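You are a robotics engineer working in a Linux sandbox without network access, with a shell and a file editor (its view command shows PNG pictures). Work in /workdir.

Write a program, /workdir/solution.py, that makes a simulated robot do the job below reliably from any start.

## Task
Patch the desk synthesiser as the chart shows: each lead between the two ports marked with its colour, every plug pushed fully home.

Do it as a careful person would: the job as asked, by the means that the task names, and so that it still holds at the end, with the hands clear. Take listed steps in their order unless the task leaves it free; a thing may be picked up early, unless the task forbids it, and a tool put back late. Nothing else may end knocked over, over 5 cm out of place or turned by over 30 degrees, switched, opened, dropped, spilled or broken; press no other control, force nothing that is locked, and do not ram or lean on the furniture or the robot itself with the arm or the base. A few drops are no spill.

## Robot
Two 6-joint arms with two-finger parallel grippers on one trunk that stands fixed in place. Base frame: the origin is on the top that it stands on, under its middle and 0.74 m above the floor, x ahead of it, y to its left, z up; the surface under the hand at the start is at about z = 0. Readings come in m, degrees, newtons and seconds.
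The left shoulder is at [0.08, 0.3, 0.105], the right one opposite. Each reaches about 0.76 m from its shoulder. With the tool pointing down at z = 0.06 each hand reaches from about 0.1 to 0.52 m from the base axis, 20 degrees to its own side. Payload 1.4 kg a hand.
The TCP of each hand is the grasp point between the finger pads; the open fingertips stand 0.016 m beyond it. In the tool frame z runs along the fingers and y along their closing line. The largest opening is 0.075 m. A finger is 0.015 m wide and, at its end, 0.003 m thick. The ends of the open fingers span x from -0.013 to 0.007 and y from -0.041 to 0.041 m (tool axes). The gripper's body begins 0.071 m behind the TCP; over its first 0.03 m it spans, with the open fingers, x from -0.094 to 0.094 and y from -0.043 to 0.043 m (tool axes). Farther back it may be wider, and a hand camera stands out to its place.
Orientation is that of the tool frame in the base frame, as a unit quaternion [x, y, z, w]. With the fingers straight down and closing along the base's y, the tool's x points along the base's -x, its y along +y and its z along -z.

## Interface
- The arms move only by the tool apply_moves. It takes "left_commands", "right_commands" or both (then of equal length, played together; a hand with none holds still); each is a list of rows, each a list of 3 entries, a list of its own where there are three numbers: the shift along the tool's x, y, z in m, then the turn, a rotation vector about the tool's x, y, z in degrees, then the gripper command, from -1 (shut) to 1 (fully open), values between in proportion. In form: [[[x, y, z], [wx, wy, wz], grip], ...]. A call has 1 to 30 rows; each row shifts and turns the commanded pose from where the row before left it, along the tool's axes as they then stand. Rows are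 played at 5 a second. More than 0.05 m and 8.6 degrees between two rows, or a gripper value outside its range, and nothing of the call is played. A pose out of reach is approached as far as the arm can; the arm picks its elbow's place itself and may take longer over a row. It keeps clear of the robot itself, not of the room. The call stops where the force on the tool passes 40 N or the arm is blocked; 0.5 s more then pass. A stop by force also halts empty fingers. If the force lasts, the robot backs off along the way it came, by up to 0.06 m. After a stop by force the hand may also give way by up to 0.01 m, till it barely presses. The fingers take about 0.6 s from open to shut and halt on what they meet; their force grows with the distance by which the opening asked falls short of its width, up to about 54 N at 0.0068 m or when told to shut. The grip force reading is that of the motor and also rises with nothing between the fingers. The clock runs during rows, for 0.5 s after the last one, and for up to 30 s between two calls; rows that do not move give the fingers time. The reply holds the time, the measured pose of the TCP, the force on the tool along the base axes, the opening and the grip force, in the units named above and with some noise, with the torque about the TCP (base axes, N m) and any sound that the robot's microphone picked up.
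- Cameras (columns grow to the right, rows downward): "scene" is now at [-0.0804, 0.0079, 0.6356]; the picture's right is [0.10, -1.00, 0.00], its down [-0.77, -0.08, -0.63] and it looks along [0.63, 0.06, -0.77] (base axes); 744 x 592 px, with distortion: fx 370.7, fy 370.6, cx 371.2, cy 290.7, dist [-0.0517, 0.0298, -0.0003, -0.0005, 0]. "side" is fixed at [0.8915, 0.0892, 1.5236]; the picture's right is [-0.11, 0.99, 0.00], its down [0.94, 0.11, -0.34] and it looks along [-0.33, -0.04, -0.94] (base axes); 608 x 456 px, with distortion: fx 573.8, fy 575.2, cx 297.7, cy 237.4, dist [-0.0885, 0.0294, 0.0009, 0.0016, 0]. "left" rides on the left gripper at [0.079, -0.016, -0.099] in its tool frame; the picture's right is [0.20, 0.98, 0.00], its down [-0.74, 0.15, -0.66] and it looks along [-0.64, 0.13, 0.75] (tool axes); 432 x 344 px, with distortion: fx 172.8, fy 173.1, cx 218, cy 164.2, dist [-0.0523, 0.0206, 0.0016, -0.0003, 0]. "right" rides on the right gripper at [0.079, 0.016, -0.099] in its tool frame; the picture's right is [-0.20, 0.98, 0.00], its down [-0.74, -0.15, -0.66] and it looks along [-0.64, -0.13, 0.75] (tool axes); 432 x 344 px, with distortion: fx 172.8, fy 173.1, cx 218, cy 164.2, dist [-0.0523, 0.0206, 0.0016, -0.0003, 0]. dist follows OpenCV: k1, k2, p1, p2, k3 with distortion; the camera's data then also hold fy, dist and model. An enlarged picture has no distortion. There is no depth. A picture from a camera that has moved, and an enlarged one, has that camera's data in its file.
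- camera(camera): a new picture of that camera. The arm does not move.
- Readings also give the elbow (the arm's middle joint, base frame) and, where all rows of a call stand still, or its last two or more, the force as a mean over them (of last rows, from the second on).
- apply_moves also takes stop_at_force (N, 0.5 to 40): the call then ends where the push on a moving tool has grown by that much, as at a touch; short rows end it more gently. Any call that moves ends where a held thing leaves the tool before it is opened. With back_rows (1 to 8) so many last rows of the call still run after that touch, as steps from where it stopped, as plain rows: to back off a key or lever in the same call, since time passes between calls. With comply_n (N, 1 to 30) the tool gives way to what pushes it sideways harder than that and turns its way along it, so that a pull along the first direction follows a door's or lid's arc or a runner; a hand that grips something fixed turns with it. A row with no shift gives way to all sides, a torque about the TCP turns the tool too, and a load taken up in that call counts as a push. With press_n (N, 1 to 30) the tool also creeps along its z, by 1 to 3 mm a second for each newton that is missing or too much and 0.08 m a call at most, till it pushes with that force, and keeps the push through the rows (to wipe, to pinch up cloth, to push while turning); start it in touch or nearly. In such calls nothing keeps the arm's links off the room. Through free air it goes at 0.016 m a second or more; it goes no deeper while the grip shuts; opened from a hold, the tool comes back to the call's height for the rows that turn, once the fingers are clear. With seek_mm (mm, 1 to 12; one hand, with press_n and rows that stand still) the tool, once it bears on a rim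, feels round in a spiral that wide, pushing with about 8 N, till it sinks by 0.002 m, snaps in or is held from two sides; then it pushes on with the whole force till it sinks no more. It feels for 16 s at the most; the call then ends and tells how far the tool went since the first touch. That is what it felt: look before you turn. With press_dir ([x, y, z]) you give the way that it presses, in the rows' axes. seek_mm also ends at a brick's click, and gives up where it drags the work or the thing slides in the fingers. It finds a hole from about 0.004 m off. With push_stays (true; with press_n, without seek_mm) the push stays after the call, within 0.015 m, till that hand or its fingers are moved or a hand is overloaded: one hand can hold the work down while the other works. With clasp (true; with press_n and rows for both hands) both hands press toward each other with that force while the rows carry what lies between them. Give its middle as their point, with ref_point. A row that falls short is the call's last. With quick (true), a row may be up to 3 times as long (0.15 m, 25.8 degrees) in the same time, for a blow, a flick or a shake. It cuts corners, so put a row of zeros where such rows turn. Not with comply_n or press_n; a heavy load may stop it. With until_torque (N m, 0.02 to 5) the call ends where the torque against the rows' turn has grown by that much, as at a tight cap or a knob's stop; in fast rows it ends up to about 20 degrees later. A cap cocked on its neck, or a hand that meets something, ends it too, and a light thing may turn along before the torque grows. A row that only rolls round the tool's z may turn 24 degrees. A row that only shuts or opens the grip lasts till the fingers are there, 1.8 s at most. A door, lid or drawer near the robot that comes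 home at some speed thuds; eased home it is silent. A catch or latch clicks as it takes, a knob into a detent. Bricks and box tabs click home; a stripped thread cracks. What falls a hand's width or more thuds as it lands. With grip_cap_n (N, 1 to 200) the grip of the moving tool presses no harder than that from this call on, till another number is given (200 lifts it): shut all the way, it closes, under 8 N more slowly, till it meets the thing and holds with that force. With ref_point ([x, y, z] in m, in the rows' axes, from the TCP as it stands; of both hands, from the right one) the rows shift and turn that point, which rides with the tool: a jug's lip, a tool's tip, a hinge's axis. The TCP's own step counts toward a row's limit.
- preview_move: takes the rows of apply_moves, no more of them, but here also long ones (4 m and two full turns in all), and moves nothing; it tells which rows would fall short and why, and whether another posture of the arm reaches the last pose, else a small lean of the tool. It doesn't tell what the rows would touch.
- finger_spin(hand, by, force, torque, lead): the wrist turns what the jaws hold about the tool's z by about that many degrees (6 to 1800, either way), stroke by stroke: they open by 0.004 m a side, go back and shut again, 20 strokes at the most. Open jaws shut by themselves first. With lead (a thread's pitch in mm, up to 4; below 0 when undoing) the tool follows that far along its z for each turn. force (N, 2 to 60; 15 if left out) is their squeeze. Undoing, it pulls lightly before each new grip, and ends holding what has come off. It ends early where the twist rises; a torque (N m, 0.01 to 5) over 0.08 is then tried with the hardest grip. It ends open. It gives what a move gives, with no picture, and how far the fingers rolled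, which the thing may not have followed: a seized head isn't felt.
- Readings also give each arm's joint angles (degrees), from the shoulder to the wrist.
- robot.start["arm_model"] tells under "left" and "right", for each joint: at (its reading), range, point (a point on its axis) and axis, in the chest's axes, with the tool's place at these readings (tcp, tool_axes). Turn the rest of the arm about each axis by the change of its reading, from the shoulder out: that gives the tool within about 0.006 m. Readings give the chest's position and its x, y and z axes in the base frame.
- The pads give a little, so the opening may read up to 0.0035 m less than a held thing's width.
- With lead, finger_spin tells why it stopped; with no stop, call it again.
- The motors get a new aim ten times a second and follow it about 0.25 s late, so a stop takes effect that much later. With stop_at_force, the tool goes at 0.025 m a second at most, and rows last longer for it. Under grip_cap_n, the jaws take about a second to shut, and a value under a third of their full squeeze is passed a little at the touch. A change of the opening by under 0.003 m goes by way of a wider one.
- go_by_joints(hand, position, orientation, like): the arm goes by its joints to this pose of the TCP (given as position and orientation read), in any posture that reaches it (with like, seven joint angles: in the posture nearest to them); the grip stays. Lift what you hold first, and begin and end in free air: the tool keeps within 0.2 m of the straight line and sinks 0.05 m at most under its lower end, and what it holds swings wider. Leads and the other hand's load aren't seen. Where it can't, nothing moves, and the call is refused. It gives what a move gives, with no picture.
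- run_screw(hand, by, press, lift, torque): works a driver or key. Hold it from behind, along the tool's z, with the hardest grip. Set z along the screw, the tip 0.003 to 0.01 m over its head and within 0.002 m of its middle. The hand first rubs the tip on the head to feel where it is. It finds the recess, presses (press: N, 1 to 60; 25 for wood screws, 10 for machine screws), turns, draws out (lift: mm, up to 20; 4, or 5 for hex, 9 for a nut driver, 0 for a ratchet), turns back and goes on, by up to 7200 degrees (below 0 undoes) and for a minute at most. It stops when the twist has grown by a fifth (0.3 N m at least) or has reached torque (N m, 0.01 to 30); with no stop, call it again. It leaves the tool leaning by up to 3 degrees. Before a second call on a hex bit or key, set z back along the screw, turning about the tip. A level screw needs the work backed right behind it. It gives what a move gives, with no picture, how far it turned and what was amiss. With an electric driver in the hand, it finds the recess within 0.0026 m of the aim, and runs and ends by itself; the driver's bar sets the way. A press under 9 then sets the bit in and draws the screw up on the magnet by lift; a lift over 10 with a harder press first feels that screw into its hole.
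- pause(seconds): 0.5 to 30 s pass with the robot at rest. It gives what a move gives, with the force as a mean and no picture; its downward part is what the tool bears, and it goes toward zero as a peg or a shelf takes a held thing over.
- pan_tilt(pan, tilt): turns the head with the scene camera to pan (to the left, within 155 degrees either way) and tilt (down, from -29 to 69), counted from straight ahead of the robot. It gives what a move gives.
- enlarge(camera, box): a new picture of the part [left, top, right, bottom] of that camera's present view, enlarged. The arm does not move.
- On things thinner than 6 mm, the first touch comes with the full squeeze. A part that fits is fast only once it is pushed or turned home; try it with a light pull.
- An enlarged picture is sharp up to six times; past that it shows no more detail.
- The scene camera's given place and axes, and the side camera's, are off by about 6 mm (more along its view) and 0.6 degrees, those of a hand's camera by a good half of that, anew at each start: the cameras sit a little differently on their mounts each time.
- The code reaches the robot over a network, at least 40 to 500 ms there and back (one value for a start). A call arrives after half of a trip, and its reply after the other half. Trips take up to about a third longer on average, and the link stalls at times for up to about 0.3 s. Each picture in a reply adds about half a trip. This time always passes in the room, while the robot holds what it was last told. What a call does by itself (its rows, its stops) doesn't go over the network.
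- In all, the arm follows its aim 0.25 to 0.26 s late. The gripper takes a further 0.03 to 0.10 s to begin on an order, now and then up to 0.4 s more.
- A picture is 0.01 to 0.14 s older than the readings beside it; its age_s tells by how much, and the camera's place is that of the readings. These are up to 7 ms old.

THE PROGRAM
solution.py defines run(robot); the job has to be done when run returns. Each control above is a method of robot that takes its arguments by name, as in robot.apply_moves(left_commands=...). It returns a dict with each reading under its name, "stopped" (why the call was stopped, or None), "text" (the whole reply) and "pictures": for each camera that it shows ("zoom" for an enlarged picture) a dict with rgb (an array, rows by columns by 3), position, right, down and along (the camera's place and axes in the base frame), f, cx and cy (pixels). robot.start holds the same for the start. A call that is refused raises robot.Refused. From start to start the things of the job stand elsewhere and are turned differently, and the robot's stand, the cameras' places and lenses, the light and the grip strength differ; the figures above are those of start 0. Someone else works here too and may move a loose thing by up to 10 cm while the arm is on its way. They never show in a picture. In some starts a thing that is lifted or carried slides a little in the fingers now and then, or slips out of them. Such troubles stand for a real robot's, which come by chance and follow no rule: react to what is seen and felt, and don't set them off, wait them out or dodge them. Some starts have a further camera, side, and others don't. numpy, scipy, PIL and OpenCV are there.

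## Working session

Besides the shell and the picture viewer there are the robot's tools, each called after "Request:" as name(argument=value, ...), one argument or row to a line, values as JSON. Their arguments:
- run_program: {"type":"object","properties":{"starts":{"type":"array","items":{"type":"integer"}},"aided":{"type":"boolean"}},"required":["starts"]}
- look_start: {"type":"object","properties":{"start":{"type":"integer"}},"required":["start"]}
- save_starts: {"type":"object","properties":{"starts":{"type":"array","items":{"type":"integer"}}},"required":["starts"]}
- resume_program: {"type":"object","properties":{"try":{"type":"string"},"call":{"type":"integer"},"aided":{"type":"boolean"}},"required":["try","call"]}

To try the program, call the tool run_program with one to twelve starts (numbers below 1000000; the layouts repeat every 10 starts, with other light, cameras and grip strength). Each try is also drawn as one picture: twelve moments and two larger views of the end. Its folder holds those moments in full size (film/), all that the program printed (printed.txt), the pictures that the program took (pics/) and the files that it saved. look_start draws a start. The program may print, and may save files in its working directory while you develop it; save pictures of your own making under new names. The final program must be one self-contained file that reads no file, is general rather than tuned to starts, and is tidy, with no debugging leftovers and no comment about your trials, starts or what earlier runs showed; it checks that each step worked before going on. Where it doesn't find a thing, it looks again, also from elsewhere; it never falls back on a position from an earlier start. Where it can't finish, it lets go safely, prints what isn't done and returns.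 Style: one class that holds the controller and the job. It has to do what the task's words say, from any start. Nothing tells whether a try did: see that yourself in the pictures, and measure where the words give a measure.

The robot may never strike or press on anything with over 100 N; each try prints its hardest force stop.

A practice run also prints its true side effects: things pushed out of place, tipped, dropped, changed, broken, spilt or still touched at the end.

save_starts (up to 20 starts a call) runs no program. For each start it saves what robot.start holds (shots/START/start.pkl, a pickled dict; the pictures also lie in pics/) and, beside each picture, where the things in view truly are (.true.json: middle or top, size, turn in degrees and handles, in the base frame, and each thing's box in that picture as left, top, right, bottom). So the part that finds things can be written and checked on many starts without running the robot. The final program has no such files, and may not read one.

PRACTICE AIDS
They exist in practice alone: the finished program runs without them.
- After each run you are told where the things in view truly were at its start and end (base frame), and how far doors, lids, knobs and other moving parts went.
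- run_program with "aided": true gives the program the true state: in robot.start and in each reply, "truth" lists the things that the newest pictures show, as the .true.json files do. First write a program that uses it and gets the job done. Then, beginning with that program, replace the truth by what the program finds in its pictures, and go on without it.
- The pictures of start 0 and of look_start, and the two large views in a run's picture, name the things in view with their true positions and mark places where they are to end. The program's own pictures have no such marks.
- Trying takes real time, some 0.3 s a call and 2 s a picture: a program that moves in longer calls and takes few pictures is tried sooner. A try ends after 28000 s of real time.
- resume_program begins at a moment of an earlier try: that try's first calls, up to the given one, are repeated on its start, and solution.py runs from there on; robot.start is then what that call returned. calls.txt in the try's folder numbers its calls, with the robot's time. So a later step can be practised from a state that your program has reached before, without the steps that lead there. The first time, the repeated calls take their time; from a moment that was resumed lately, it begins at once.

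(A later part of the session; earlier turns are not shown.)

Request:
run_program(
  starts=[50,51,52,53,54,55,56,57,58,59,61,68],
  aided=true,
)

```text
start 50: the program ran to its end; ended at 1458 s after 1373 calls; force stops 0; side effects: none; picture: runs/036_start50/film.png
truly, at the start (base frame, m): green synthesiser lead middle [0.339, -0.416, 0.003]; green patch plug middle [0.451, -0.425, 0.007], turned 63.0 degrees; green patch plug middle [0.435, -0.47, 0.007], turned -102.0 degrees; red synthesiser lead middle [0.518, -0.301, 0.012]; red patch plug middle [0.494, -0.192, 0.016], turned 136.0 degrees; red patch plug middle [0.542, -0.192, 0.016], turned 34.0 degrees; yellow synthesiser lead middle [0.398, -0.301, 0.012]; yellow patch plug middle [0.374, -0.192, 0.016], turned 134.0 degrees; yellow patch plug middle [0.422, -0.192, 0.016], turned 49.0 degrees; blue synthesiser lead middle [0.518, 0.341, 0.012]; blue patch plug middle [0.542, 0.232, 0.016], turned -33.0 degrees; blue patch plug middle [0.494, 0.232, 0.016], turned -132.0 degrees; white synthesiser lead middle [0.208, 0.456, 0.003]; white patch plug middle [0.283, 0.539, 0.007], turned 102.0 degrees; white patch plug middle [0.311, 0.5, 0.007], turned -30.0 degrees; orange synthesiser lead middle [0.398, 0.341, 0.012]
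truly, at the end (base frame, m): green synthesiser lead middle [0.393, -0.095, 0.089]; green patch plug middle [0.45, -0.096, 0.059], turned -174.0 degrees; green patch plug middle [0.402, -0.038, 0.059], turned 83.0 degrees; red synthesiser lead middle [0.481, 0.027, 0.11]; red patch plug middle [0.498, -0.038, 0.059], turned 84.0 degrees; red patch plug middle [0.403, 0.02, 0.059], turned 77.0 degrees; yellow synthesiser lead middle [0.483, 0.092, 0.088]; yellow patch plug middle [0.499, 0.02, 0.059], turned 64.0 degrees; yellow patch plug middle [0.403, 0.078, 0.059], turned 44.0 degrees; blue synthesiser lead middle [0.42, 0.131, 0.085]; blue patch plug middle [0.451, 0.078, 0.059], turned -71.0 degrees; blue patch plug middle [0.451, 0.136, 0.059], turned -12.0 degrees; white synthesiser lead middle [0.5, 0.03, 0.096]; white patch plug middle [0.499, 0.136, 0.059], turned -48.0 degrees; white patch plug middle [0.451, 0.02, 0.059], turned 167.0 degrees; orange synthesiser lead middle [0.442, 0.031, 0.11]
All leads are patched.

start 51: the program ran to its end; ended at 1644 s after 1250 calls; force stops 0; side effects: none; picture: runs/036_start51/film.png
truly, at the start (base frame, m): green synthesiser lead middle [0.344, -0.442, 0.003]; green patch plug middle [0.454, -0.455, 0.007], turned 47.0 degrees; green patch plug middle [0.439, -0.501, 0.007], turned -85.0 degrees; red synthesiser lead middle [0.522, -0.288, 0.012]; red patch plug middle [0.498, -0.179, 0.016], turned 155.0 degrees; red patch plug middle [0.546, -0.179, 0.016], turned 25.0 degrees; yellow synthesiser lead middle [0.402, -0.288, 0.012]; yellow patch plug middle [0.378, -0.178, 0.016], turned 148.0 degrees; yellow patch plug middle [0.426, -0.178, 0.016], turned 32.0 degrees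; blue synthesiser lead middle [0.523, 0.355, 0.012]; blue patch plug middle [0.547, 0.245, 0.016], turned -25.0 degrees; blue patch plug middle [0.499, 0.245, 0.016], turned -149.0 degrees; white synthesiser lead middle [0.342, 0.575, 0.003]; white patch plug middle [0.449, 0.543, 0.007], turned 38.0 degrees; white patch plug middle [0.426, 0.501, 0.007], turned -95.0 degrees; orange synthesiser lead middle [0.403, 0.355, 0.012]
truly, at the end (base frame, m): green synthesiser lead middle [0.473, -0.028, 0.088]; green patch plug middle [0.407, -0.024, 0.059], turned 72.0 degrees; green patch plug middle [0.455, -0.082, 0.059], turned -148.0 degrees; red synthesiser lead middle [0.482, 0.053, 0.1]; red patch plug middle [0.503, -0.024, 0.059], turned 78.0 degrees; red patch plug middle [0.407, 0.034, 0.059], turned 74.0 degrees; yellow synthesiser lead middle [0.498, 0.089, 0.1]; yellow patch plug middle [0.503, 0.033, 0.059], turned 48.0 degrees; yellow patch plug middle [0.408, 0.092, 0.059], turned 46.0 degrees; blue synthesiser lead middle [0.428, 0.14, 0.082]; blue patch plug middle [0.455, 0.092, 0.059], turned -70.0 degrees; blue patch plug middle [0.456, 0.15, 0.059], turned -16.0 degrees; white synthesiser lead middle [0.522, 0.09, 0.125]; white patch plug middle [0.504, 0.149, 0.059], turned -79.0 degrees; white patch plug middle [0.455, 0.034, 0.059], turned -71.0 degrees; orange synthesiser lead middle [0.46, 0.033, 0.136]
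All leads are patched.

start 52: the program ran to its end; ended at 1672 s after 1314 calls; force stops 0; side effects: dm lead orange a is still touched; picture: runs/036_start52/film.png
truly, at the start (base frame, m): green synthesiser lead middle [0.222, -0.467, 0.003]; green patch plug middle [0.334, -0.466, 0.007], turned 54.0 degrees; green patch plug middle [0.324, -0.513, 0.007], turned -78.0 degrees; red synthesiser lead middle [0.518, -0.301, 0.012]; red patch plug middle [0.494, -0.192, 0.016], turned 155.0 degrees; red patch plug middle [0.542, -0.192, 0.016], turned 25.0 degrees; yellow synthesiser lead middle [0.398, -0.301, 0.012]; yellow patch plug middle [0.374, -0.192, 0.016], turned 148.0 degrees; yellow patch plug middle [0.422, -0.192, 0.016], turned 32.0 degrees; blue synthesiser lead middle [0.518, 0.341, 0.012]; blue patch plug middle [0.542, 0.232, 0.016], turned -24.0 degrees; blue patch plug middle [0.494, 0.232, 0.016], turned -149.0 degrees; white synthesiser lead middle [0.29, 0.57, 0.003]; white patch plug middle [0.401, 0.562, 0.007], turned 50.0 degrees; white patch plug middle [0.388, 0.516, 0.007], turned -82.0 degrees; orange synthesiser lead middle [0.398, 0.341, 0.012]
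truly, at the end (base frame, m): green synthesiser lead middle [0.398, -0.076, 0.151]; green patch plug middle [0.451, -0.096, 0.059], turned -158.0 degrees; green patch plug middle [0.403, -0.038, 0.059], turned 71.0 degrees; red synthesiser lead middle [0.47, 0.042, 0.091]; red patch plug middle [0.499, -0.038, 0.059], turned 78.0 degrees; red patch plug middle [0.403, 0.02, 0.059], turned 81.0 degrees; yellow synthesiser lead middle [0.485, 0.089, 0.131]; yellow patch plug middle [0.499, 0.02, 0.059], turned 55.0 degrees; yellow patch plug middle [0.403, 0.078, 0.059], turned 56.0 degrees; blue synthesiser lead middle [0.495, 0.122, 0.096]; blue patch plug middle [0.451, 0.136, 0.059], turned -59.0 degrees; blue patch plug middle [0.451, 0.078, 0.059], turned -71.0 degrees; white synthesiser lead middle [0.453, 0.039, 0.116]; white patch plug middle [0.484, 0.058, 0.063], turned 138.0 degrees; white patch plug middle [0.433, 0.087, 0.062], turned -52.0 degrees; orange synthesiser lead middle [0.494, -0.006, 0.222]

start 53: the program ran to its end; ended at 1829 s after 1681 calls; force stops 0; side effects: dm lead orange b is still touched; dm lead orange is still touched; picture: runs/036_start53/film.png
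truly, at the start (base frame, m): green synthesiser lead middle [0.221, -0.539, 0.003]; green patch plug middle [0.299, -0.46, 0.007], turned 100.0 degrees; green patch plug middle [0.325, -0.5, 0.007], turned -32.0 degrees; red synthesiser lead middle [0.518, -0.301, 0.012]; red patch plug middle [0.494, -0.192, 0.016], turned 155.0 degrees; red patch plug middle [0.542, -0.192, 0.016], turned 25.0 degrees; yellow synthesiser lead middle [0.398, -0.301, 0.012]; yellow patch plug middle [0.374, -0.192, 0.016], turned 148.0 degrees; yellow patch plug middle [0.422, -0.192, 0.016], turned 32.0 degrees; blue synthesiser lead middle [0.518, 0.341, 0.012]; blue patch plug middle [0.542, 0.232, 0.016], turned -24.0 degrees; blue patch plug middle [0.494, 0.232, 0.016], turned -149.0 degrees; white synthesiser lead middle [0.095, 0.46, 0.003]; white patch plug middle [0.194, 0.514, 0.007], turned 82.0 degrees; white patch plug middle [0.207, 0.467, 0.007], turned -50.0 degrees; orange synthesiser lead middle [0.398, 0.341, 0.012]
truly, at the end (base frame, m): green synthesiser lead middle [0.602, 0.452, 0.102]; green patch plug middle [0.535, 0.571, 0.066], turned -83.0 degrees; green patch plug middle [0.57, 0.326, 0.06], turned 83.0 degrees; red synthesiser lead middle [0.587, 0.454, 0.1]; red patch plug middle [0.609, 0.39, 0.056], turned 85.0 degrees; red patch plug middle [0.506, 0.435, 0.055], turned 93.0 degrees; yellow synthesiser lead middle [0.576, 0.52, 0.091]; yellow patch plug middle [0.602, 0.448, 0.054], turned 70.0 degrees; yellow patch plug middle [0.499, 0.492, 0.053], turned 59.0 degrees; blue synthesiser lead middle [0.587, 0.536, 0.079]; blue patch plug middle [0.538, 0.556, 0.051], turned -12.0 degrees; blue patch plug middle [0.546, 0.499, 0.053],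 turned -68.0 degrees; white synthesiser lead middle [0.554, 0.545, 0.108]; white patch plug middle [0.586, 0.563, 0.051], turned -47.0 degrees; white patch plug middle [0.554, 0.441, 0.055], turned 148.0 degrees; orange synthesiser lead middle [0.706, 0.35, 0.156]

start 54: the program ran to its end; ended at 1178 s after 1006 calls; force stops 1, the hardest at 40 N; side effects: dm lead orange b is still touched; dm lead orange is still touched; picture: runs/036_start54/film.png
truly, at the start (base frame, m): green synthesiser lead middle [0.163, -0.514, 0.003]; green patch plug middle [0.258, -0.456, 0.007], turned 86.0 degrees; green patch plug middle [0.274, -0.501, 0.007], turned -46.0 degrees; red synthesiser lead middle [0.518, -0.301, 0.012]; red patch plug middle [0.494, -0.192, 0.016], turned 155.0 degrees; red patch plug middle [0.542, -0.192, 0.016], turned 25.0 degrees; yellow synthesiser lead middle [0.398, -0.301, 0.012]; yellow patch plug middle [0.374, -0.192, 0.016], turned 148.0 degrees; yellow patch plug middle [0.422, -0.192, 0.016], turned 32.0 degrees; blue synthesiser lead middle [0.518, 0.341, 0.012]; blue patch plug middle [0.542, 0.232, 0.016], turned -24.0 degrees; blue patch plug middle [0.494, 0.232, 0.016], turned -149.0 degrees; white synthesiser lead middle [0.291, 0.515, 0.003]; white patch plug middle [0.402, 0.505, 0.007], turned 49.0 degrees; white patch plug middle [0.388, 0.459, 0.007], turned -84.0 degrees; orange synthesiser lead middle [0.398, 0.341, 0.012]
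truly, at the end (base frame, m): green synthesiser lead middle [0.389, -0.056, 0.087]; green patch plug middle [0.403, -0.038, 0.059], turned 30.0 degrees; green patch plug middle [0.451, -0.096, 0.059], turned 85.0 degrees; red synthesiser lead middle [0.466, 0.023, 0.153]; red patch plug middle [0.499, -0.038, 0.059], turned 90.0 degrees; red patch plug middle [0.403, 0.02, 0.059], turned 75.0 degrees; yellow synthesiser lead middle [0.478, 0.076, 0.149]; yellow patch plug middle [0.499, 0.02, 0.059], turned 55.0 degrees; yellow patch plug middle [0.403, 0.078, 0.059], turned 51.0 degrees; blue synthesiser lead middle [0.406, 0.097, 0.096]; blue patch plug middle [0.451, 0.136, 0.059], turned -94.0 degrees; blue patch plug middle [0.451, 0.078, 0.059], turned -71.0 degrees; white synthesiser lead middle [0.51, 0.241, 0.034]; white patch plug middle [0.454, 0.268, 0.016], turned 103.0 degrees; white patch plug middle [0.463, 0.326, 0.016], turned -38.0 degrees; orange synthesiser lead middle [0.377, -0.006, 0.444]

start 55: the program ran to its end; ended at 1772 s after 1257 calls; force stops 0; side effects: none; picture: runs/036_start55/film.png
truly, at the start (base frame, m): green synthesiser lead middle [0.14, -0.508, 0.003]; green patch plug middle [0.247, -0.541, 0.007], turned 37.0 degrees; green patch plug middle [0.223, -0.583, 0.007], turned -95.0 degrees; red synthesiser lead middle [0.518, -0.401, 0.012]; red patch plug middle [0.494, -0.292, 0.016], turned 155.0 degrees; red patch plug middle [0.542, -0.292, 0.016], turned 25.0 degrees; yellow synthesiser lead middle [0.398, -0.401, 0.012]; yellow patch plug middle [0.374, -0.292, 0.016], turned 148.0 degrees; yellow patch plug middle [0.422, -0.292, 0.016], turned 32.0 degrees; blue synthesiser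 lead middle [0.518, 0.241, 0.012]; blue patch plug middle [0.542, 0.132, 0.016], turned -24.0 degrees; blue patch plug middle [0.494, 0.132, 0.016], turned -149.0 degrees; white synthesiser lead middle [0.306, 0.388, 0.003]; white patch plug middle [0.416, 0.404, 0.007], turned 63.0 degrees; white patch plug middle [0.413, 0.356, 0.007], turned -70.0 degrees; orange synthesiser lead middle [0.398, 0.241, 0.012]
truly, at the end (base frame, m): green synthesiser lead middle [0.394, -0.172, 0.098]; green patch plug middle [0.452, -0.183, 0.059], turned -172.0 degrees; green patch plug middle [0.403, -0.126, 0.059], turned 62.0 degrees; red synthesiser lead middle [0.468, -0.049, 0.096]; red patch plug middle [0.499, -0.123, 0.059], turned 69.0 degrees; red patch plug middle [0.401, -0.068, 0.059], turned 43.0 degrees; yellow synthesiser lead middle [0.478, -0.005, 0.144]; yellow patch plug middle [0.497, -0.065, 0.059], turned 55.0 degrees; yellow patch plug middle [0.399, -0.01, 0.059], turned 43.0 degrees; blue synthesiser lead middle [0.434, 0.07, 0.085]; blue patch plug middle [0.447, -0.009, 0.06], turned -86.0 degrees; blue patch plug middle [0.445, 0.049, 0.059], turned -33.0 degrees; white synthesiser lead middle [0.443, -0.011, 0.152]; white patch plug middle [0.493, 0.051, 0.059], turned -34.0 degrees; white patch plug middle [0.449, -0.067, 0.059], turned 167.0 degrees; orange synthesiser lead middle [0.422, -0.289, 0.015]

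start 56: the program ran to its end; ended at 1421 s after 1336 calls; force stops 0; side effects: none; picture: runs/036_start56/film.png
truly, at the start (base frame, m): green synthesiser lead middle [0.288, -0.491, 0.003]; green patch plug middle [0.377, -0.423, 0.007], turned 91.0 degrees; green patch plug middle [0.397, -0.467, 0.007], turned -41.0 degrees; red synthesiser lead middle [0.518, -0.301, 0.012]; red patch plug middle [0.494, -0.192, 0.016], turned 155.0 degrees; red patch plug middle [0.542, -0.192, 0.016], turned 25.0 degrees; yellow synthesiser lead middle [0.398, -0.301, 0.012]; yellow patch plug middle [0.374, -0.192, 0.016], turned 148.0 degrees; yellow patch plug middle [0.422, -0.192, 0.016], turned 32.0 degrees; blue synthesiser lead middle [0.518, 0.341, 0.012]; blue patch plug middle [0.542, 0.232, 0.016], turned -24.0 degrees; blue patch plug middle [0.494, 0.232, 0.016], turned -149.0 degrees; white synthesiser lead middle [0.167, 0.545, 0.003]; white patch plug middle [0.276, 0.523, 0.007], turned 43.0 degrees; white patch plug middle [0.257, 0.479, 0.007], turned -90.0 degrees; orange synthesiser lead middle [0.398, 0.341, 0.012]
truly, at the end (base frame, m): green synthesiser lead middle [0.404, -0.07, 0.082]; green patch plug middle [0.403, -0.038, 0.059], turned 62.0 degrees; green patch plug middle [0.451, -0.096, 0.059], turned 85.0 degrees; red synthesiser lead middle [0.476, 0.041, 0.103]; red patch plug middle [0.499, -0.038, 0.059], turned 82.0 degrees; red patch plug middle [0.403, 0.02, 0.059], turned 77.0 degrees; yellow synthesiser lead middle [0.491, 0.087, 0.099]; yellow patch plug middle [0.499, 0.02, 0.059], turned 64.0 degrees; yellow patch plug middle [0.403, 0.078, 0.059], turned 46.0 degrees; blue synthesiser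 lead middle [0.433, 0.127, 0.081]; blue patch plug middle [0.451, 0.078, 0.059], turned -68.0 degrees; blue patch plug middle [0.451, 0.136, 0.059], turned -85.0 degrees; white synthesiser lead middle [0.429, 0.071, 0.099]; white patch plug middle [0.451, 0.02, 0.059], turned -94.0 degrees; white patch plug middle [0.499, 0.136, 0.059], turned -45.0 degrees; orange synthesiser lead middle [0.439, 0.015, 0.129]
All leads are patched.

start 57: the program ran to its end; ended at 1954 s after 1533 calls; force stops 0; side effects: dm lead orange b is still touched; dm lead red is still touched; dm lead orange is still touched; picture: runs/036_start57/film.png
truly, at the start (base frame, m): green synthesiser lead middle [0.321, -0.559, 0.003]; green patch plug middle [0.393, -0.474, 0.007], turned 123.0 degrees; green patch plug middle [0.422, -0.512, 0.007], turned 122.0 degrees; red synthesiser lead middle [0.518, -0.301, 0.012]; red patch plug middle [0.494, -0.192, 0.016], turned 155.0 degrees; red patch plug middle [0.542, -0.192, 0.016], turned 25.0 degrees; yellow synthesiser lead middle [0.398, -0.301, 0.012]; yellow patch plug middle [0.374, -0.192, 0.016], turned 148.0 degrees; yellow patch plug middle [0.422, -0.192, 0.016], turned 32.0 degrees; blue synthesiser lead middle [0.518, 0.341, 0.012]; blue patch plug middle [0.542, 0.232, 0.016], turned -24.0 degrees; blue patch plug middle [0.494, 0.232, 0.016], turned -149.0 degrees; white synthesiser lead middle [0.33, 0.541, 0.003]; white patch plug middle [0.442, 0.538, 0.007], turned 53.0 degrees; white patch plug middle [0.431, 0.491, 0.007], turned -79.0 degrees; orange synthesiser lead middle [0.398, 0.341, 0.012]
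truly, at the end (base frame, m): green synthesiser lead middle [0.434, -0.033, 0.095]; green patch plug middle [0.454, -0.1, 0.059], turned 82.0 degrees; green patch plug middle [0.405, -0.042, 0.059], turned 74.0 degrees; red synthesiser lead middle [0.471, -0.051, 0.114]; red patch plug middle [0.501, -0.041, 0.059], turned 82.0 degrees; red patch plug middle [0.406, 0.016, 0.059], turned 82.0 degrees; yellow synthesiser lead middle [0.488, 0.09, 0.113]; yellow patch plug middle [0.501, 0.017, 0.059], turned 63.0 degrees; yellow patch plug middle [0.405, 0.074, 0.059], turned 42.0 degrees; blue synthesiser lead middle [0.422, 0.112, 0.086]; blue patch plug middle [0.453, 0.075, 0.059], turned -75.0 degrees; blue patch plug middle [0.453, 0.132, 0.059], turned -56.0 degrees; white synthesiser lead middle [0.431, 0.083, 0.119]; white patch plug middle [0.501, 0.133, 0.059], turned -29.0 degrees; white patch plug middle [0.453, 0.017, 0.059], turned 158.0 degrees; orange synthesiser lead middle [0.514, -0.038, 0.137]

start 58: the program ran to its end; ended at 1507 s after 1337 calls; force stops 2, the hardest at 65 N; side effects: none; picture: runs/036_start58/film.png
truly, at the start (base frame, m): green synthesiser lead middle [0.251, -0.436, 0.003]; green patch plug middle [0.363, -0.441, 0.007], turned 51.0 degrees; green patch plug middle [0.35, -0.488, 0.007], turned -81.0 degrees; red synthesiser lead middle [0.518, -0.301, 0.012]; red patch plug middle [0.494, -0.192, 0.016], turned 155.0 degrees; red patch plug middle [0.542, -0.192, 0.016], turned 25.0 degrees; yellow synthesiser lead middle [0.398, -0.301, 0.012]; yellow patch plug middle [0.374, -0.192, 0.016], turned 148.0 degrees; yellow patch plug middle [0.422, -0.192, 0.016], turned 32.0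 degrees; blue synthesiser lead middle [0.518, 0.341, 0.012]; blue patch plug middle [0.542, 0.232, 0.016], turned -24.0 degrees; blue patch plug middle [0.494, 0.232, 0.016], turned -149.0 degrees; white synthesiser lead middle [0.307, 0.547, 0.003]; white patch plug middle [0.418, 0.537, 0.007], turned 49.0 degrees; white patch plug middle [0.403, 0.491, 0.007], turned -83.0 degrees; orange synthesiser lead middle [0.398, 0.341, 0.012]
truly, at the end (base frame, m): green synthesiser lead middle [0.383, 0.046, 0.108]; green patch plug middle [0.336, 0.147, 0.017], turned 16.0 degrees; green patch plug middle [0.416, -0.049, 0.072], turned -114.0 degrees; red synthesiser lead middle [0.385, -0.403, 0.019]; red patch plug middle [0.385, -0.339, 0.018], turned -115.0 degrees; red patch plug middle [0.345, -0.29, 0.016], turned -157.0 degrees; yellow synthesiser lead middle [0.275, -0.085, 0.128]; yellow patch plug middle [0.306, -0.027, 0.062], turned -169.0 degrees; yellow patch plug middle [0.337, -0.135, 0.062], turned -169.0 degrees; blue synthesiser lead middle [0.332, -0.141, 0.09]; blue patch plug middle [0.263, -0.144, 0.062], turned 87.0 degrees; blue patch plug middle [0.302, -0.102, 0.061], turned 56.0 degrees; white synthesiser lead middle [0.434, -0.249, 0.03]; white patch plug middle [0.449, -0.306, 0.016], turned -93.0 degrees; white patch plug middle [0.377, -0.3, 0.016], turned 27.0 degrees; orange synthesiser lead middle [0.398, 0.341, 0.012]

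start 59: the program ran to its end; ended at 2244 s after 1451 calls; force stops 0; side effects: dm lead orange a is still touched; dm lead orange is still touched; picture: runs/036_start59/film.png
truly, at the start (base frame, m): green synthesiser lead middle [0.348, -0.496, 0.003]; green patch plug middle [0.443, -0.437, 0.007], turned 86.0 degrees; green patch plug middle [0.459, -0.482, 0.007], turned -46.0 degrees; red synthesiser lead middle [0.518, -0.301, 0.012]; red patch plug middle [0.494, -0.192, 0.016], turned 155.0 degrees; red patch plug middle [0.542, -0.192, 0.016], turned 25.0 degrees; yellow synthesiser lead middle [0.398, -0.301, 0.012]; yellow patch plug middle [0.374, -0.192, 0.016], turned 148.0 degrees; yellow patch plug middle [0.422, -0.192, 0.016], turned 32.0 degrees; blue synthesiser lead middle [0.518, 0.341, 0.012]; blue patch plug middle [0.542, 0.232, 0.016], turned -24.0 degrees; blue patch plug middle [0.494, 0.232, 0.016], turned -149.0 degrees; white synthesiser lead middle [0.142, 0.507, 0.003]; white patch plug middle [0.253, 0.497, 0.007], turned 49.0 degrees; white patch plug middle [0.239, 0.452, 0.007], turned -83.0 degrees; orange synthesiser lead middle [0.398, 0.341, 0.012]
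truly, at the end (base frame, m): green synthesiser lead middle [0.4, 0.03, 0.093]; green patch plug middle [0.457, 0.016, 0.059], turned -156.0 degrees; green patch plug middle [0.418, 0.08, 0.059], turned 71.0 degrees; red synthesiser lead middle [0.497, 0.151, 0.108]; red patch plug middle [0.513, 0.066, 0.059], turned 73.0 degrees; red patch plug middle [0.426, 0.137, 0.059], turned 83.0 degrees; yellow synthesiser lead middle [0.525, 0.181, 0.098]; yellow patch plug middle [0.521, 0.124, 0.059], turned 24.0 degrees; yellow patch plug middle [0.435, 0.195, 0.059], turned 84.0 degrees; blue synthesiser lead middle [0.492, 0.246, 0.095]; blue patch plug middle [0.491, 0.245, 0.059], turned -17.0 degrees; blue patch plug middle [0.482, 0.188, 0.059], turned -70.0 degrees; white synthesiser lead middle [0.515, 0.21, 0.101]; white patch plug middle [0.474, 0.131, 0.059], turned -93.0 degrees; white patch plug middle [0.538, 0.238, 0.059], turned -60.0 degrees; orange synthesiser lead middle [0.412, 0.024, 0.431]

start 61: the program ran to its end; ended at 1487 s after 1365 calls; force stops 0; side effects: none; picture: runs/036_start61/film.png
truly, at the start (base frame, m): green synthesiser lead middle [0.344, -0.442, 0.003]; green patch plug middle [0.454, -0.455, 0.007], turned 47.0 degrees; green patch plug middle [0.439, -0.501, 0.007], turned -85.0 degrees; red synthesiser lead middle [0.522, -0.288, 0.012]; red patch plug middle [0.498, -0.179, 0.016], turned 155.0 degrees; red patch plug middle [0.546, -0.179, 0.016], turned 25.0 degrees; yellow synthesiser lead middle [0.402, -0.288, 0.012]; yellow patch plug middle [0.378, -0.178, 0.016], turned 148.0 degrees; yellow patch plug middle [0.426, -0.178, 0.016], turned 32.0 degrees; blue synthesiser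 lead middle [0.523, 0.355, 0.012]; blue patch plug middle [0.547, 0.245, 0.016], turned -25.0 degrees; blue patch plug middle [0.499, 0.245, 0.016], turned -149.0 degrees; white synthesiser lead middle [0.342, 0.575, 0.003]; white patch plug middle [0.449, 0.543, 0.007], turned 38.0 degrees; white patch plug middle [0.426, 0.501, 0.007], turned -95.0 degrees; orange synthesiser lead middle [0.403, 0.355, 0.012]
truly, at the end (base frame, m): green synthesiser lead middle [0.452, 0.137, 0.103]; green patch plug middle [0.391, 0.143, 0.059], turned 50.0 degrees; green patch plug middle [0.42, 0.073, 0.059], turned -164.0 degrees; red synthesiser lead middle [0.48, 0.199, 0.106]; red patch plug middle [0.483, 0.114, 0.059], turned 62.0 degrees; red patch plug middle [0.409, 0.198, 0.059], turned 68.0 degrees; yellow synthesiser lead middle [0.512, 0.224, 0.092]; yellow patch plug middle [0.5, 0.169, 0.059], turned 31.0 degrees; yellow patch plug middle [0.426, 0.253, 0.059], turned 23.0 degrees; blue synthesiser lead middle [0.53, 0.265, 0.094]; blue patch plug middle [0.489, 0.294, 0.059], turned -39.0 degrees; blue patch plug middle [0.472, 0.239, 0.059], turned -90.0 degrees; white synthesiser lead middle [0.53, 0.213, 0.136]; white patch plug middle [0.535, 0.28, 0.059], turned -91.0 degrees; white patch plug middle [0.454, 0.184, 0.059], turned -91.0 degrees; orange synthesiser lead middle [0.464, 0.185, 0.114]
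All leads are patched.

start 68: the program ran to its end; ended at 1928 s after 1733 calls; force stops 0; side effects: dm lead orange is still touched; picture: runs/036_start68/film.png
truly, at the start (base frame, m): green synthesiser lead middle [0.251, -0.436, 0.003]; green patch plug middle [0.363, -0.441, 0.007], turned 51.0 degrees; green patch plug middle [0.35, -0.488, 0.007], turned -81.0 degrees; red synthesiser lead middle [0.518, -0.301, 0.012]; red patch plug middle [0.494, -0.192, 0.016], turned 155.0 degrees; red patch plug middle [0.542, -0.192, 0.016], turned 25.0 degrees; yellow synthesiser lead middle [0.398, -0.301, 0.012]; yellow patch plug middle [0.374, -0.192, 0.016], turned 148.0 degrees; yellow patch plug middle [0.422, -0.192, 0.016], turned 32.0 degrees; blue synthesiser lead middle [0.518, 0.341, 0.012]; blue patch plug middle [0.542, 0.232, 0.016], turned -24.0 degrees; blue patch plug middle [0.494, 0.232, 0.016], turned -149.0 degrees; white synthesiser lead middle [0.307, 0.547, 0.003]; white patch plug middle [0.418, 0.537, 0.007], turned 49.0 degrees; white patch plug middle [0.403, 0.491, 0.007], turned -83.0 degrees; orange synthesiser lead middle [0.398, 0.341, 0.012]
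truly, at the end (base frame, m): green synthesiser lead middle [0.441, -0.033, 0.108]; green patch plug middle [0.451, -0.096, 0.059], turned -156.0 degrees; green patch plug middle [0.403, -0.038, 0.059], turned 90.0 degrees; red synthesiser lead middle [0.478, 0.022, 0.096]; red patch plug middle [0.499, -0.038, 0.059], turned 73.0 degrees; red patch plug middle [0.403, 0.02, 0.059], turned 84.0 degrees; yellow synthesiser lead middle [0.492, 0.087, 0.099]; yellow patch plug middle [0.499, 0.02, 0.059], turned 64.0 degrees; yellow patch plug middle [0.403, 0.078, 0.059], turned 44.0 degrees; blue synthesiser lead middle [0.405, 0.083, 0.089]; blue patch plug middle [0.451, 0.136, 0.059], turned -61.0 degrees; blue patch plug middle [0.451, 0.078, 0.059], turned -78.0 degrees; white synthesiser lead middle [0.439, 0.064, 0.097]; white patch plug middle [0.451, 0.02, 0.059], turned -47.0 degrees; white patch plug middle [0.499, 0.136, 0.059], turned -12.0 degrees; orange synthesiser lead middle [0.47, 0.114, 0.171]
```

```bash
cd /workdir && python3 lg.py 036
```

```text
start50 t 1443 r 3651 
  blue 49T 64C 85Er3 105R (F3 11.2 .39) 114El10 204T 221El13 
  green 279T 290C 315H 321C 363El3 <407 ['stopped in row 2 (left hand): the arm was blocked; the commanded pose> <415 ['heard: snap', 'stopped in row 10 (left hand): the arm was blocked; th> <417 ['stopped in row 10 (left hand): the arm was blocked; the commanded pos> 439Er1 
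  yellow 490T 501C 530Er2 562R 585Er8 629El9 
  red 676T 689C 730El6 <751 ['heard: snap', 'stopped in row 1 (left hand): the arm was blocked; the> <753 ['stopped in row 7 (left hand): the arm was blocked; the commanded pose> 775Er5 
  white 822T 835C 851H 857C 890Er4 911R (F4 13.5 .41) 929El12 953R 969El7 1014T 1030El14 
  orange 1075T 1090C 1117El11 1136R (F11 11.2 .63) 1154Er4 1181R (F4 11.0 .62) 1198T 1216El12 1253R 1286T 1307Er2 all [#1373 t1454 r3692]
start51 t 1620 r 3645 
  blue 46T 59C 83Er3 106R (F3 11.2 .34) 115El10 158T 172El13 
  green 248T 259C 274H 280C 308El3 <341 ['stopped in row 1 (left hand): the arm was blocked; the commanded pose> <343 ['heard: snap', 'stopped in row 7 (left hand): the arm was blocked; the> <345 ['stopped in row 8 (left hand): the arm was blocked; the commanded pose> 367Er1 
  yellow 415T 428C 451Er0 475R (F0 11.8 .61) 493El9 544T 565El8 
  red 638T 651C 674El6 705R 736Er5 <788 ["right hand out of reach, approached as far as the arm can: row 1 (row> 789!right arm fell short: out of reach 
  white 815T 829C 862Er0 883R (F0 11.0 .50) 901El7 932R 963T 982El14 
  orange 1036T 1048C 1068El2 1092R 1127Er0 1152R (F0 12.8 .40) 1169T 1188El12 all [#1250 t1634 r3693]
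start52 t 1670 r 3927 
  blue 47T 60C 90Er6 124R (F6 12.2 .56) 133El10 177T 191El13 
  green 240T 251C 267H 273C 299El3 <330 ['stopped in row 1 (left hand): the arm was blocked; the commanded pose> 352Er1 
  yellow 400T 413C 440Er2 459R 481Er8 <518 ['stopped in row 1 (right hand): the arm was blocked; the commanded pos> 538El9 
  red 588T 601C 628El6 <655 ['stopped in row 1 (left hand): the arm was blocked; the commanded pose> 677Er5 
  white 724T 738C 774Er14 774!askew 780Er14 780!askew 786Er14 786!askew 787H 793C 853!notstill 857C 914!notstill 918C 978!notstill 984El7 1011R 1042T <1059 ['heard: pop']> 1066C 1124!notstill 1128C 1187!notstill 1191S <1194 ['heard: thud']> 
  orange 1216T 1229C 1252El11 1295R (F11 11.8 .35) 1313Er12 1313!askew RuntimeError: enough
start53 t 1829 r 5200 
  blue 46T 62C 92Er3 126R (F3 11.5 .32) 135El10 181T 197El13 
  green 249T 262C 302El3 <347 ['heard: snap', 'stopped in row 2 (left hand): the arm was blocked; the> <349 ['stopped in row 7 (left hand): the arm was blocked; the commanded pose> 371Er1 
  yellow 417T 428C 455Er2 474R 495Er8 <520 ['stopped in row 1 (right hand): the arm was blocked; the commanded pos> 540El9 
  red 586T 597C 618El6 682stir <710 ['stopped in row 1 (left hand): the arm was blocked; the commanded pose> 732Er5 
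  white 783T 796C 812H 818C 851Er0 872R (F0 11.0 .52) 890El12 910R 926El7 983T 1003El14 
  orange 1052T 1065C 1085El0 1135R (F0 12.8 .62) 1153Er4 1180R (F4 12.8 .60) 1197T 1215M[-12,-9.],-5.1 1221M[20,33.],8.9 1228Er2 1302stir 1357!noentry (F4 12.5 .61) 1369Er0 1371M[14,26.],5.8 1401R 1412M[12,24.],4.9 1418M[21,73.],12.7 1425Er2 <1491 ['stopped in row 1 (right hand): the arm was blocked; the commanded po> 1510T 1530El12 1534M[,-9,178.],3.5 1541!orange plug is held back from its port 1546M[-24,262.],-7.0 1552M[,10,246.],6.9 1557M[,13,245.],7.9 1563M[,56,173.],19.9 (T2 0.0 .11) 1571El12 1575M[,10,261.],6.1 1582!orange plug is held back from its port 1587M[-20,324.],-11.4 1593M[,24,317.],2.2 1596M[,34,317.],5.0 1602M[116,299.],32.1 1612El12 1616M[,64,365.],20.4 1623!orange plug is held back from its port 1628M[,37,415.],-6.0 1634M[,92,420.],8.6 1642S <1643 ['heard: pop']> 1659T <1673 ['stopped in row 1 (left hand): the arm was blocked; the commanded pos> <1681 ['heard: pop']> RuntimeError: late
start54 t 1177 r 2779 
  blue 46T 62C 86Er6 116R (F6 12.5 .55) 125El10 167T 184El13 
  green 255T 269C 300El9 321R (F9 12.0 .34) 339Er1 383T <401 ['the right upper arm leant on something, up to 5 N']> 404Er3 
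  yellow 454T 467C 488Er2 513R 533Er8 587El9 
  red 643T 655C 689El6 <720 ['stopped in row 1 (left hand): the arm was blocked; the commanded pose> <722 ['heard: snap', 'stopped in row 6 (left hand): the arm was blocked; the> <724 ['stopped in row 7 (left hand): the arm was blocked; the commanded pose> 746Er5 
  white 791T 804C 824H 830C 865Er14 865!askew 871Er14 871!askew 877Er14 877!askew 878H 884C 913!missed 919!left arm fell short: stopped in row 25 (left hand): the arm was blocked; the commanded 924C <925 ['right hand out of reach, approached as far as the arm can: row 13 (ro> 926!right arm fell short: out of reach 930C 952!missed 958El12 <959 ['stopped in row 17 (right hand): the force on the tool passed its limi> 960!left arm fell short: stopped in row 17 (right hand): the force on the tool passed its  964S 
  orange 989T 1003C <1004 ['right hand out of reach, approached as far as the arm can: row 12 (r> 1005!right arm fell short: out of reach RuntimeError: enough
start55 t 1771 r 3934 
  blue 46T 57C 84Er9 103R (F9 12.2 .51) 112El10 153T 170El13 174M[-2,13.],1.7 
  green 224T 237C 253H 259C 293El9 339R (F9 12.2 .50) 357Er1 400T 416Er3 
  yellow 462T 475C 502Er2 530R 549Er8 603El9 
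  red 653T 666C 686El12 707R 729El6 773Er5 
  white 820T 832C 854H 860C 886Er4 909R (F4 11.0 .48) 927El7 953R 986T 1004El14 
  orange 1062T 1073C 1100El2 1100!askew 1106El2 1106!askew 1112El2 1112!askew 1113H 1119C 1135!noshow 1139C 1155!noshow 1159C 1175!noshow 1179C 1195!noshow 1201Er12 1201!askew 1204S 1256T 1256!notake RuntimeError: enough
start56 t 1405 r 3732 
  blue 46T 61C 86Er6 106R (F6 11.5 .48) 115El10 156T 171El13 
  green 229T 243C 271El9 290R (F9 11.2 .56) 308Er1 351T 368Er3 
  yellow 438T 449C 476Er2 509R 529Er8 <551 ['stopped in row 1 (right hand): the arm was blocked; the commanded pos> 571El9 
  red 619T 632C 664El6 <695 ['stopped in row 1 (left hand): the arm was blocked; the commanded pose> 715Er5 
  white 762T 776C 797Er12 826R (F12 10.8 .66) 844El7 866R (F7 12.2 .54) 883T 903El14 947T 
  orange 991T 1006C 1027El11 1048R (F11 12.2 .49) 1066Er12 1128stir 1150R (F12 12.0 .59) 1167T 1205T 1225Er2 (T14 16.8 .38) 
  white 1284T (F14 -0.8 .45) all [#1336 t1415 r3775]
start57 t 1910 r 5044 
  blue 46T 59C 89Er6 124R (F6 11.8 .51) 133El10 181T 196El13 
  green 249T 261C 285El3 <317 ['stopped in row 1 (left hand): the arm was blocked; the commanded pose> <319 ['heard: snap', 'stopped in row 7 (left hand): the arm was blocked; the> <321 ['stopped in row 8 (left hand): the arm was blocked; the commanded pose> 343Er1 
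  yellow 391T 402C 431Er2 453R 474Er8 <500 ['stopped in row 1 (right hand): the arm was blocked; the commanded pos> 520El9 
  red 571T 582C 612El6 <667 ['stopped in row 1 (left hand): the arm was blocked; the commanded pose> 689Er5 
  white 735T 750C 766H 772C 805Er4 828R (F4 11.0 .47) 846El12 867R 880El7 923T 942El14 
  orange 992T 1005C 1032El11 1055R (F11 12.0 .54) 1073Er4 1106R (F4 10.5 .38) 1123T 1145Er2 1219stir 1271!noentry (F4 11.5 .38) 1283Er0 1305R 1320Er2 1394stir 1446!noentry (F4 11.8 .37) 1458Er0 1479R 1494Er2 RuntimeError: late
start58 t 1505 r 4068 
  blue 46T 64C 85Er4 111R 124Er13 <167 ['stopped in row 1 (right hand): the arm was blocked; the commanded pos> 178El10 
  green 226T 237C 252H 258C 298El9 343R (F9 13.2 .42) 361Er1 402T 422Er3 
  yellow 471T 484C 509Er2 531R 552Er8 612El9 
  red 665T 678C 706El6 <739 ['stopped in row 1 (left hand): the arm was blocked; the commanded pose> 759Er5 
  white 816T 830C 884!notstill 888C 909Er2 939R 960Er14 980R (F14 24.8 .04) <997 ['stopped in row 28 (right hand): the force on the tool passed its limi> 998!left arm fell short: stopped in row 28 (right hand): the force on the tool passed its  1005M[-142,-205.],-14.0 1011M[,-88,-140.],9.4 1016M[,-88,-124.],9.6 <1019 ["right hand out of reach, approached as far as the arm can: row 8 (ro> 1021C <1022 ['heard: pop']> 1077!notstill 1083El12 1087M[-76,-73.],5.3 1117!white plug is held back from its port 1130El12 1138!white plug is held back from its port 1153El11 1192R (F11 0.0 .30) 1209T <1233 ['heard: pop', 'stopped in row 7 (right hand): the force on the tool p> 1234!right arm fell short: stopped in row 7 (right hand): the force on the tool passed its  <1238 ['heard: pop']> 1239C 1255!noshow 1259C 1275!noshow 1279S 1287M[-76,-73.],5.4 1293M[-76,-73.],5.4 1298M[-76,-73.],5.4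 1304M[-76,-73.],5.4 1309M[-76,-73.],5.4 1315M[-76,-73.],5.4 1320M[-76,-73.],5.4 1326M[-76,-73.],5.4 
  orange 1336!nopanel RuntimeError: enough
start59 t 2238 r 5189 
  blue 46T 62C 89Er3 109R (F3 11.5 .11) 118C 159Er3 163M[,23,111.],-8.3 202R (F3 9.2 .18) 211El10 (T10 -0.8 .26) 253T 268El13 
  green 341T 352C 368H 374C 414El3 <448 ['stopped in row 1 (left hand): the arm was blocked; the commanded pose> 470Er1 
  yellow 517T 530C 557Er0 607R (F0 13.8 .46) 625El9 670T 688El8 
  red 734T 747C 768El6 824Er5 <858 ['stopped in row 1 (right hand): the arm was blocked; the commanded pos> <860 ['heard: snap', 'stopped in row 7 (right hand): the arm was blocked; th> <862 ['stopped in row 8 (right hand): the arm was blocked; the commanded pos> 
  white 903T 917C 973!notstill 977C 997Er0 1047R (F0 11.5 .30) 1065El7 1093R 1127T 1146El14 (T14 -0.5 .29) 
  orange 1199T 1209C 1247H 1253C 1269!noshow 1273C 1289!noshow 1293C 1309!noshow 1313C 1329!noshow 1335Er0 1356R (F0 12.2 .43) 1373T 1394C 1446!notstill 1450C RuntimeError: late
start61 t 1471 r 3890 
  blue 46T 62C 91Er3 112R (F3 12.0 .52) 121El10 177T 191El13 
  green 240T 251C 267H 273C 307El3 <332 ['stopped in row 2 (left hand): the arm was blocked; the commanded pose> 342R 375Er1 
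  yellow 422T 433C 460Er0 478R (F0 12.0 .68) 496El9 562T 580El8 
  red 631T 644C 671El6 716Er5 
  white 763T 775C 801Er0 825R (F0 11.5 .49) 843El7 903stir 929R 962T 981El14 1009R 
  orange 1046T 1059C 1087El0 1107R (F0 11.5 .52) 1125Er4 1163R (F4 12.5 .52) 1180T 1200Er2 1246T 1265El12 1269M[-8,84.],-9.6 1276!orange plug is held back from its port 1281M[,-2,150.],-17.1 1294El12 all [#1365 t1482 r3930]
start68 t 1916 r 5182 
  blue 46T 64C 87Er4 121R 135Er13 <170 ['stopped in row 1 (right hand): the arm was blocked (upper arm on some> 183El10 
  green 229T 240C 259H 265C 299El9 320R (F9 10.2 .55) 338Er1 380T <395 ['the right upper arm leant on something, up to 5 N']> 398Er3 
  yellow 465T 478C 502Er2 522R 545Er8 590El9 
  red 637T 649!noshow 673T 686C 712El6 <736 ['stopped in row 1 (left hand): the arm was blocked; the commanded pose> 756Er5 
  white 800T 814C 867!missed 871C 895Er2 930R 950Er14 <984 ['stopped in row 1 (right hand): the arm was blocked; the commanded pos> <986 ['heard: snap', 'stopped in row 7 (right hand): the arm was blocked; th> <988 ['stopped in row 8 (right hand): the arm was blocked; the commanded pos> 1010El12 1039R (F12 11.5 .60) 1056T 1077Er7 1106R (F7 4.5 .42) 1142T (F7 2.8 .42) 1181T 1205Er7 1210stir 1241R (F7 0.7 .40) 
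  orange 1281T 1294C 1318El11 1337R (F11 12.5 .49) 1355Er12 1432stir 1477!noentry (F11 12.8 .41) 1489Er0 1521R 1535Er12 1602stir 1661!noentry (F11 12.8 .40) 1673Er12 1707R (F12 10.0 .57) 1724T RuntimeError: late
```

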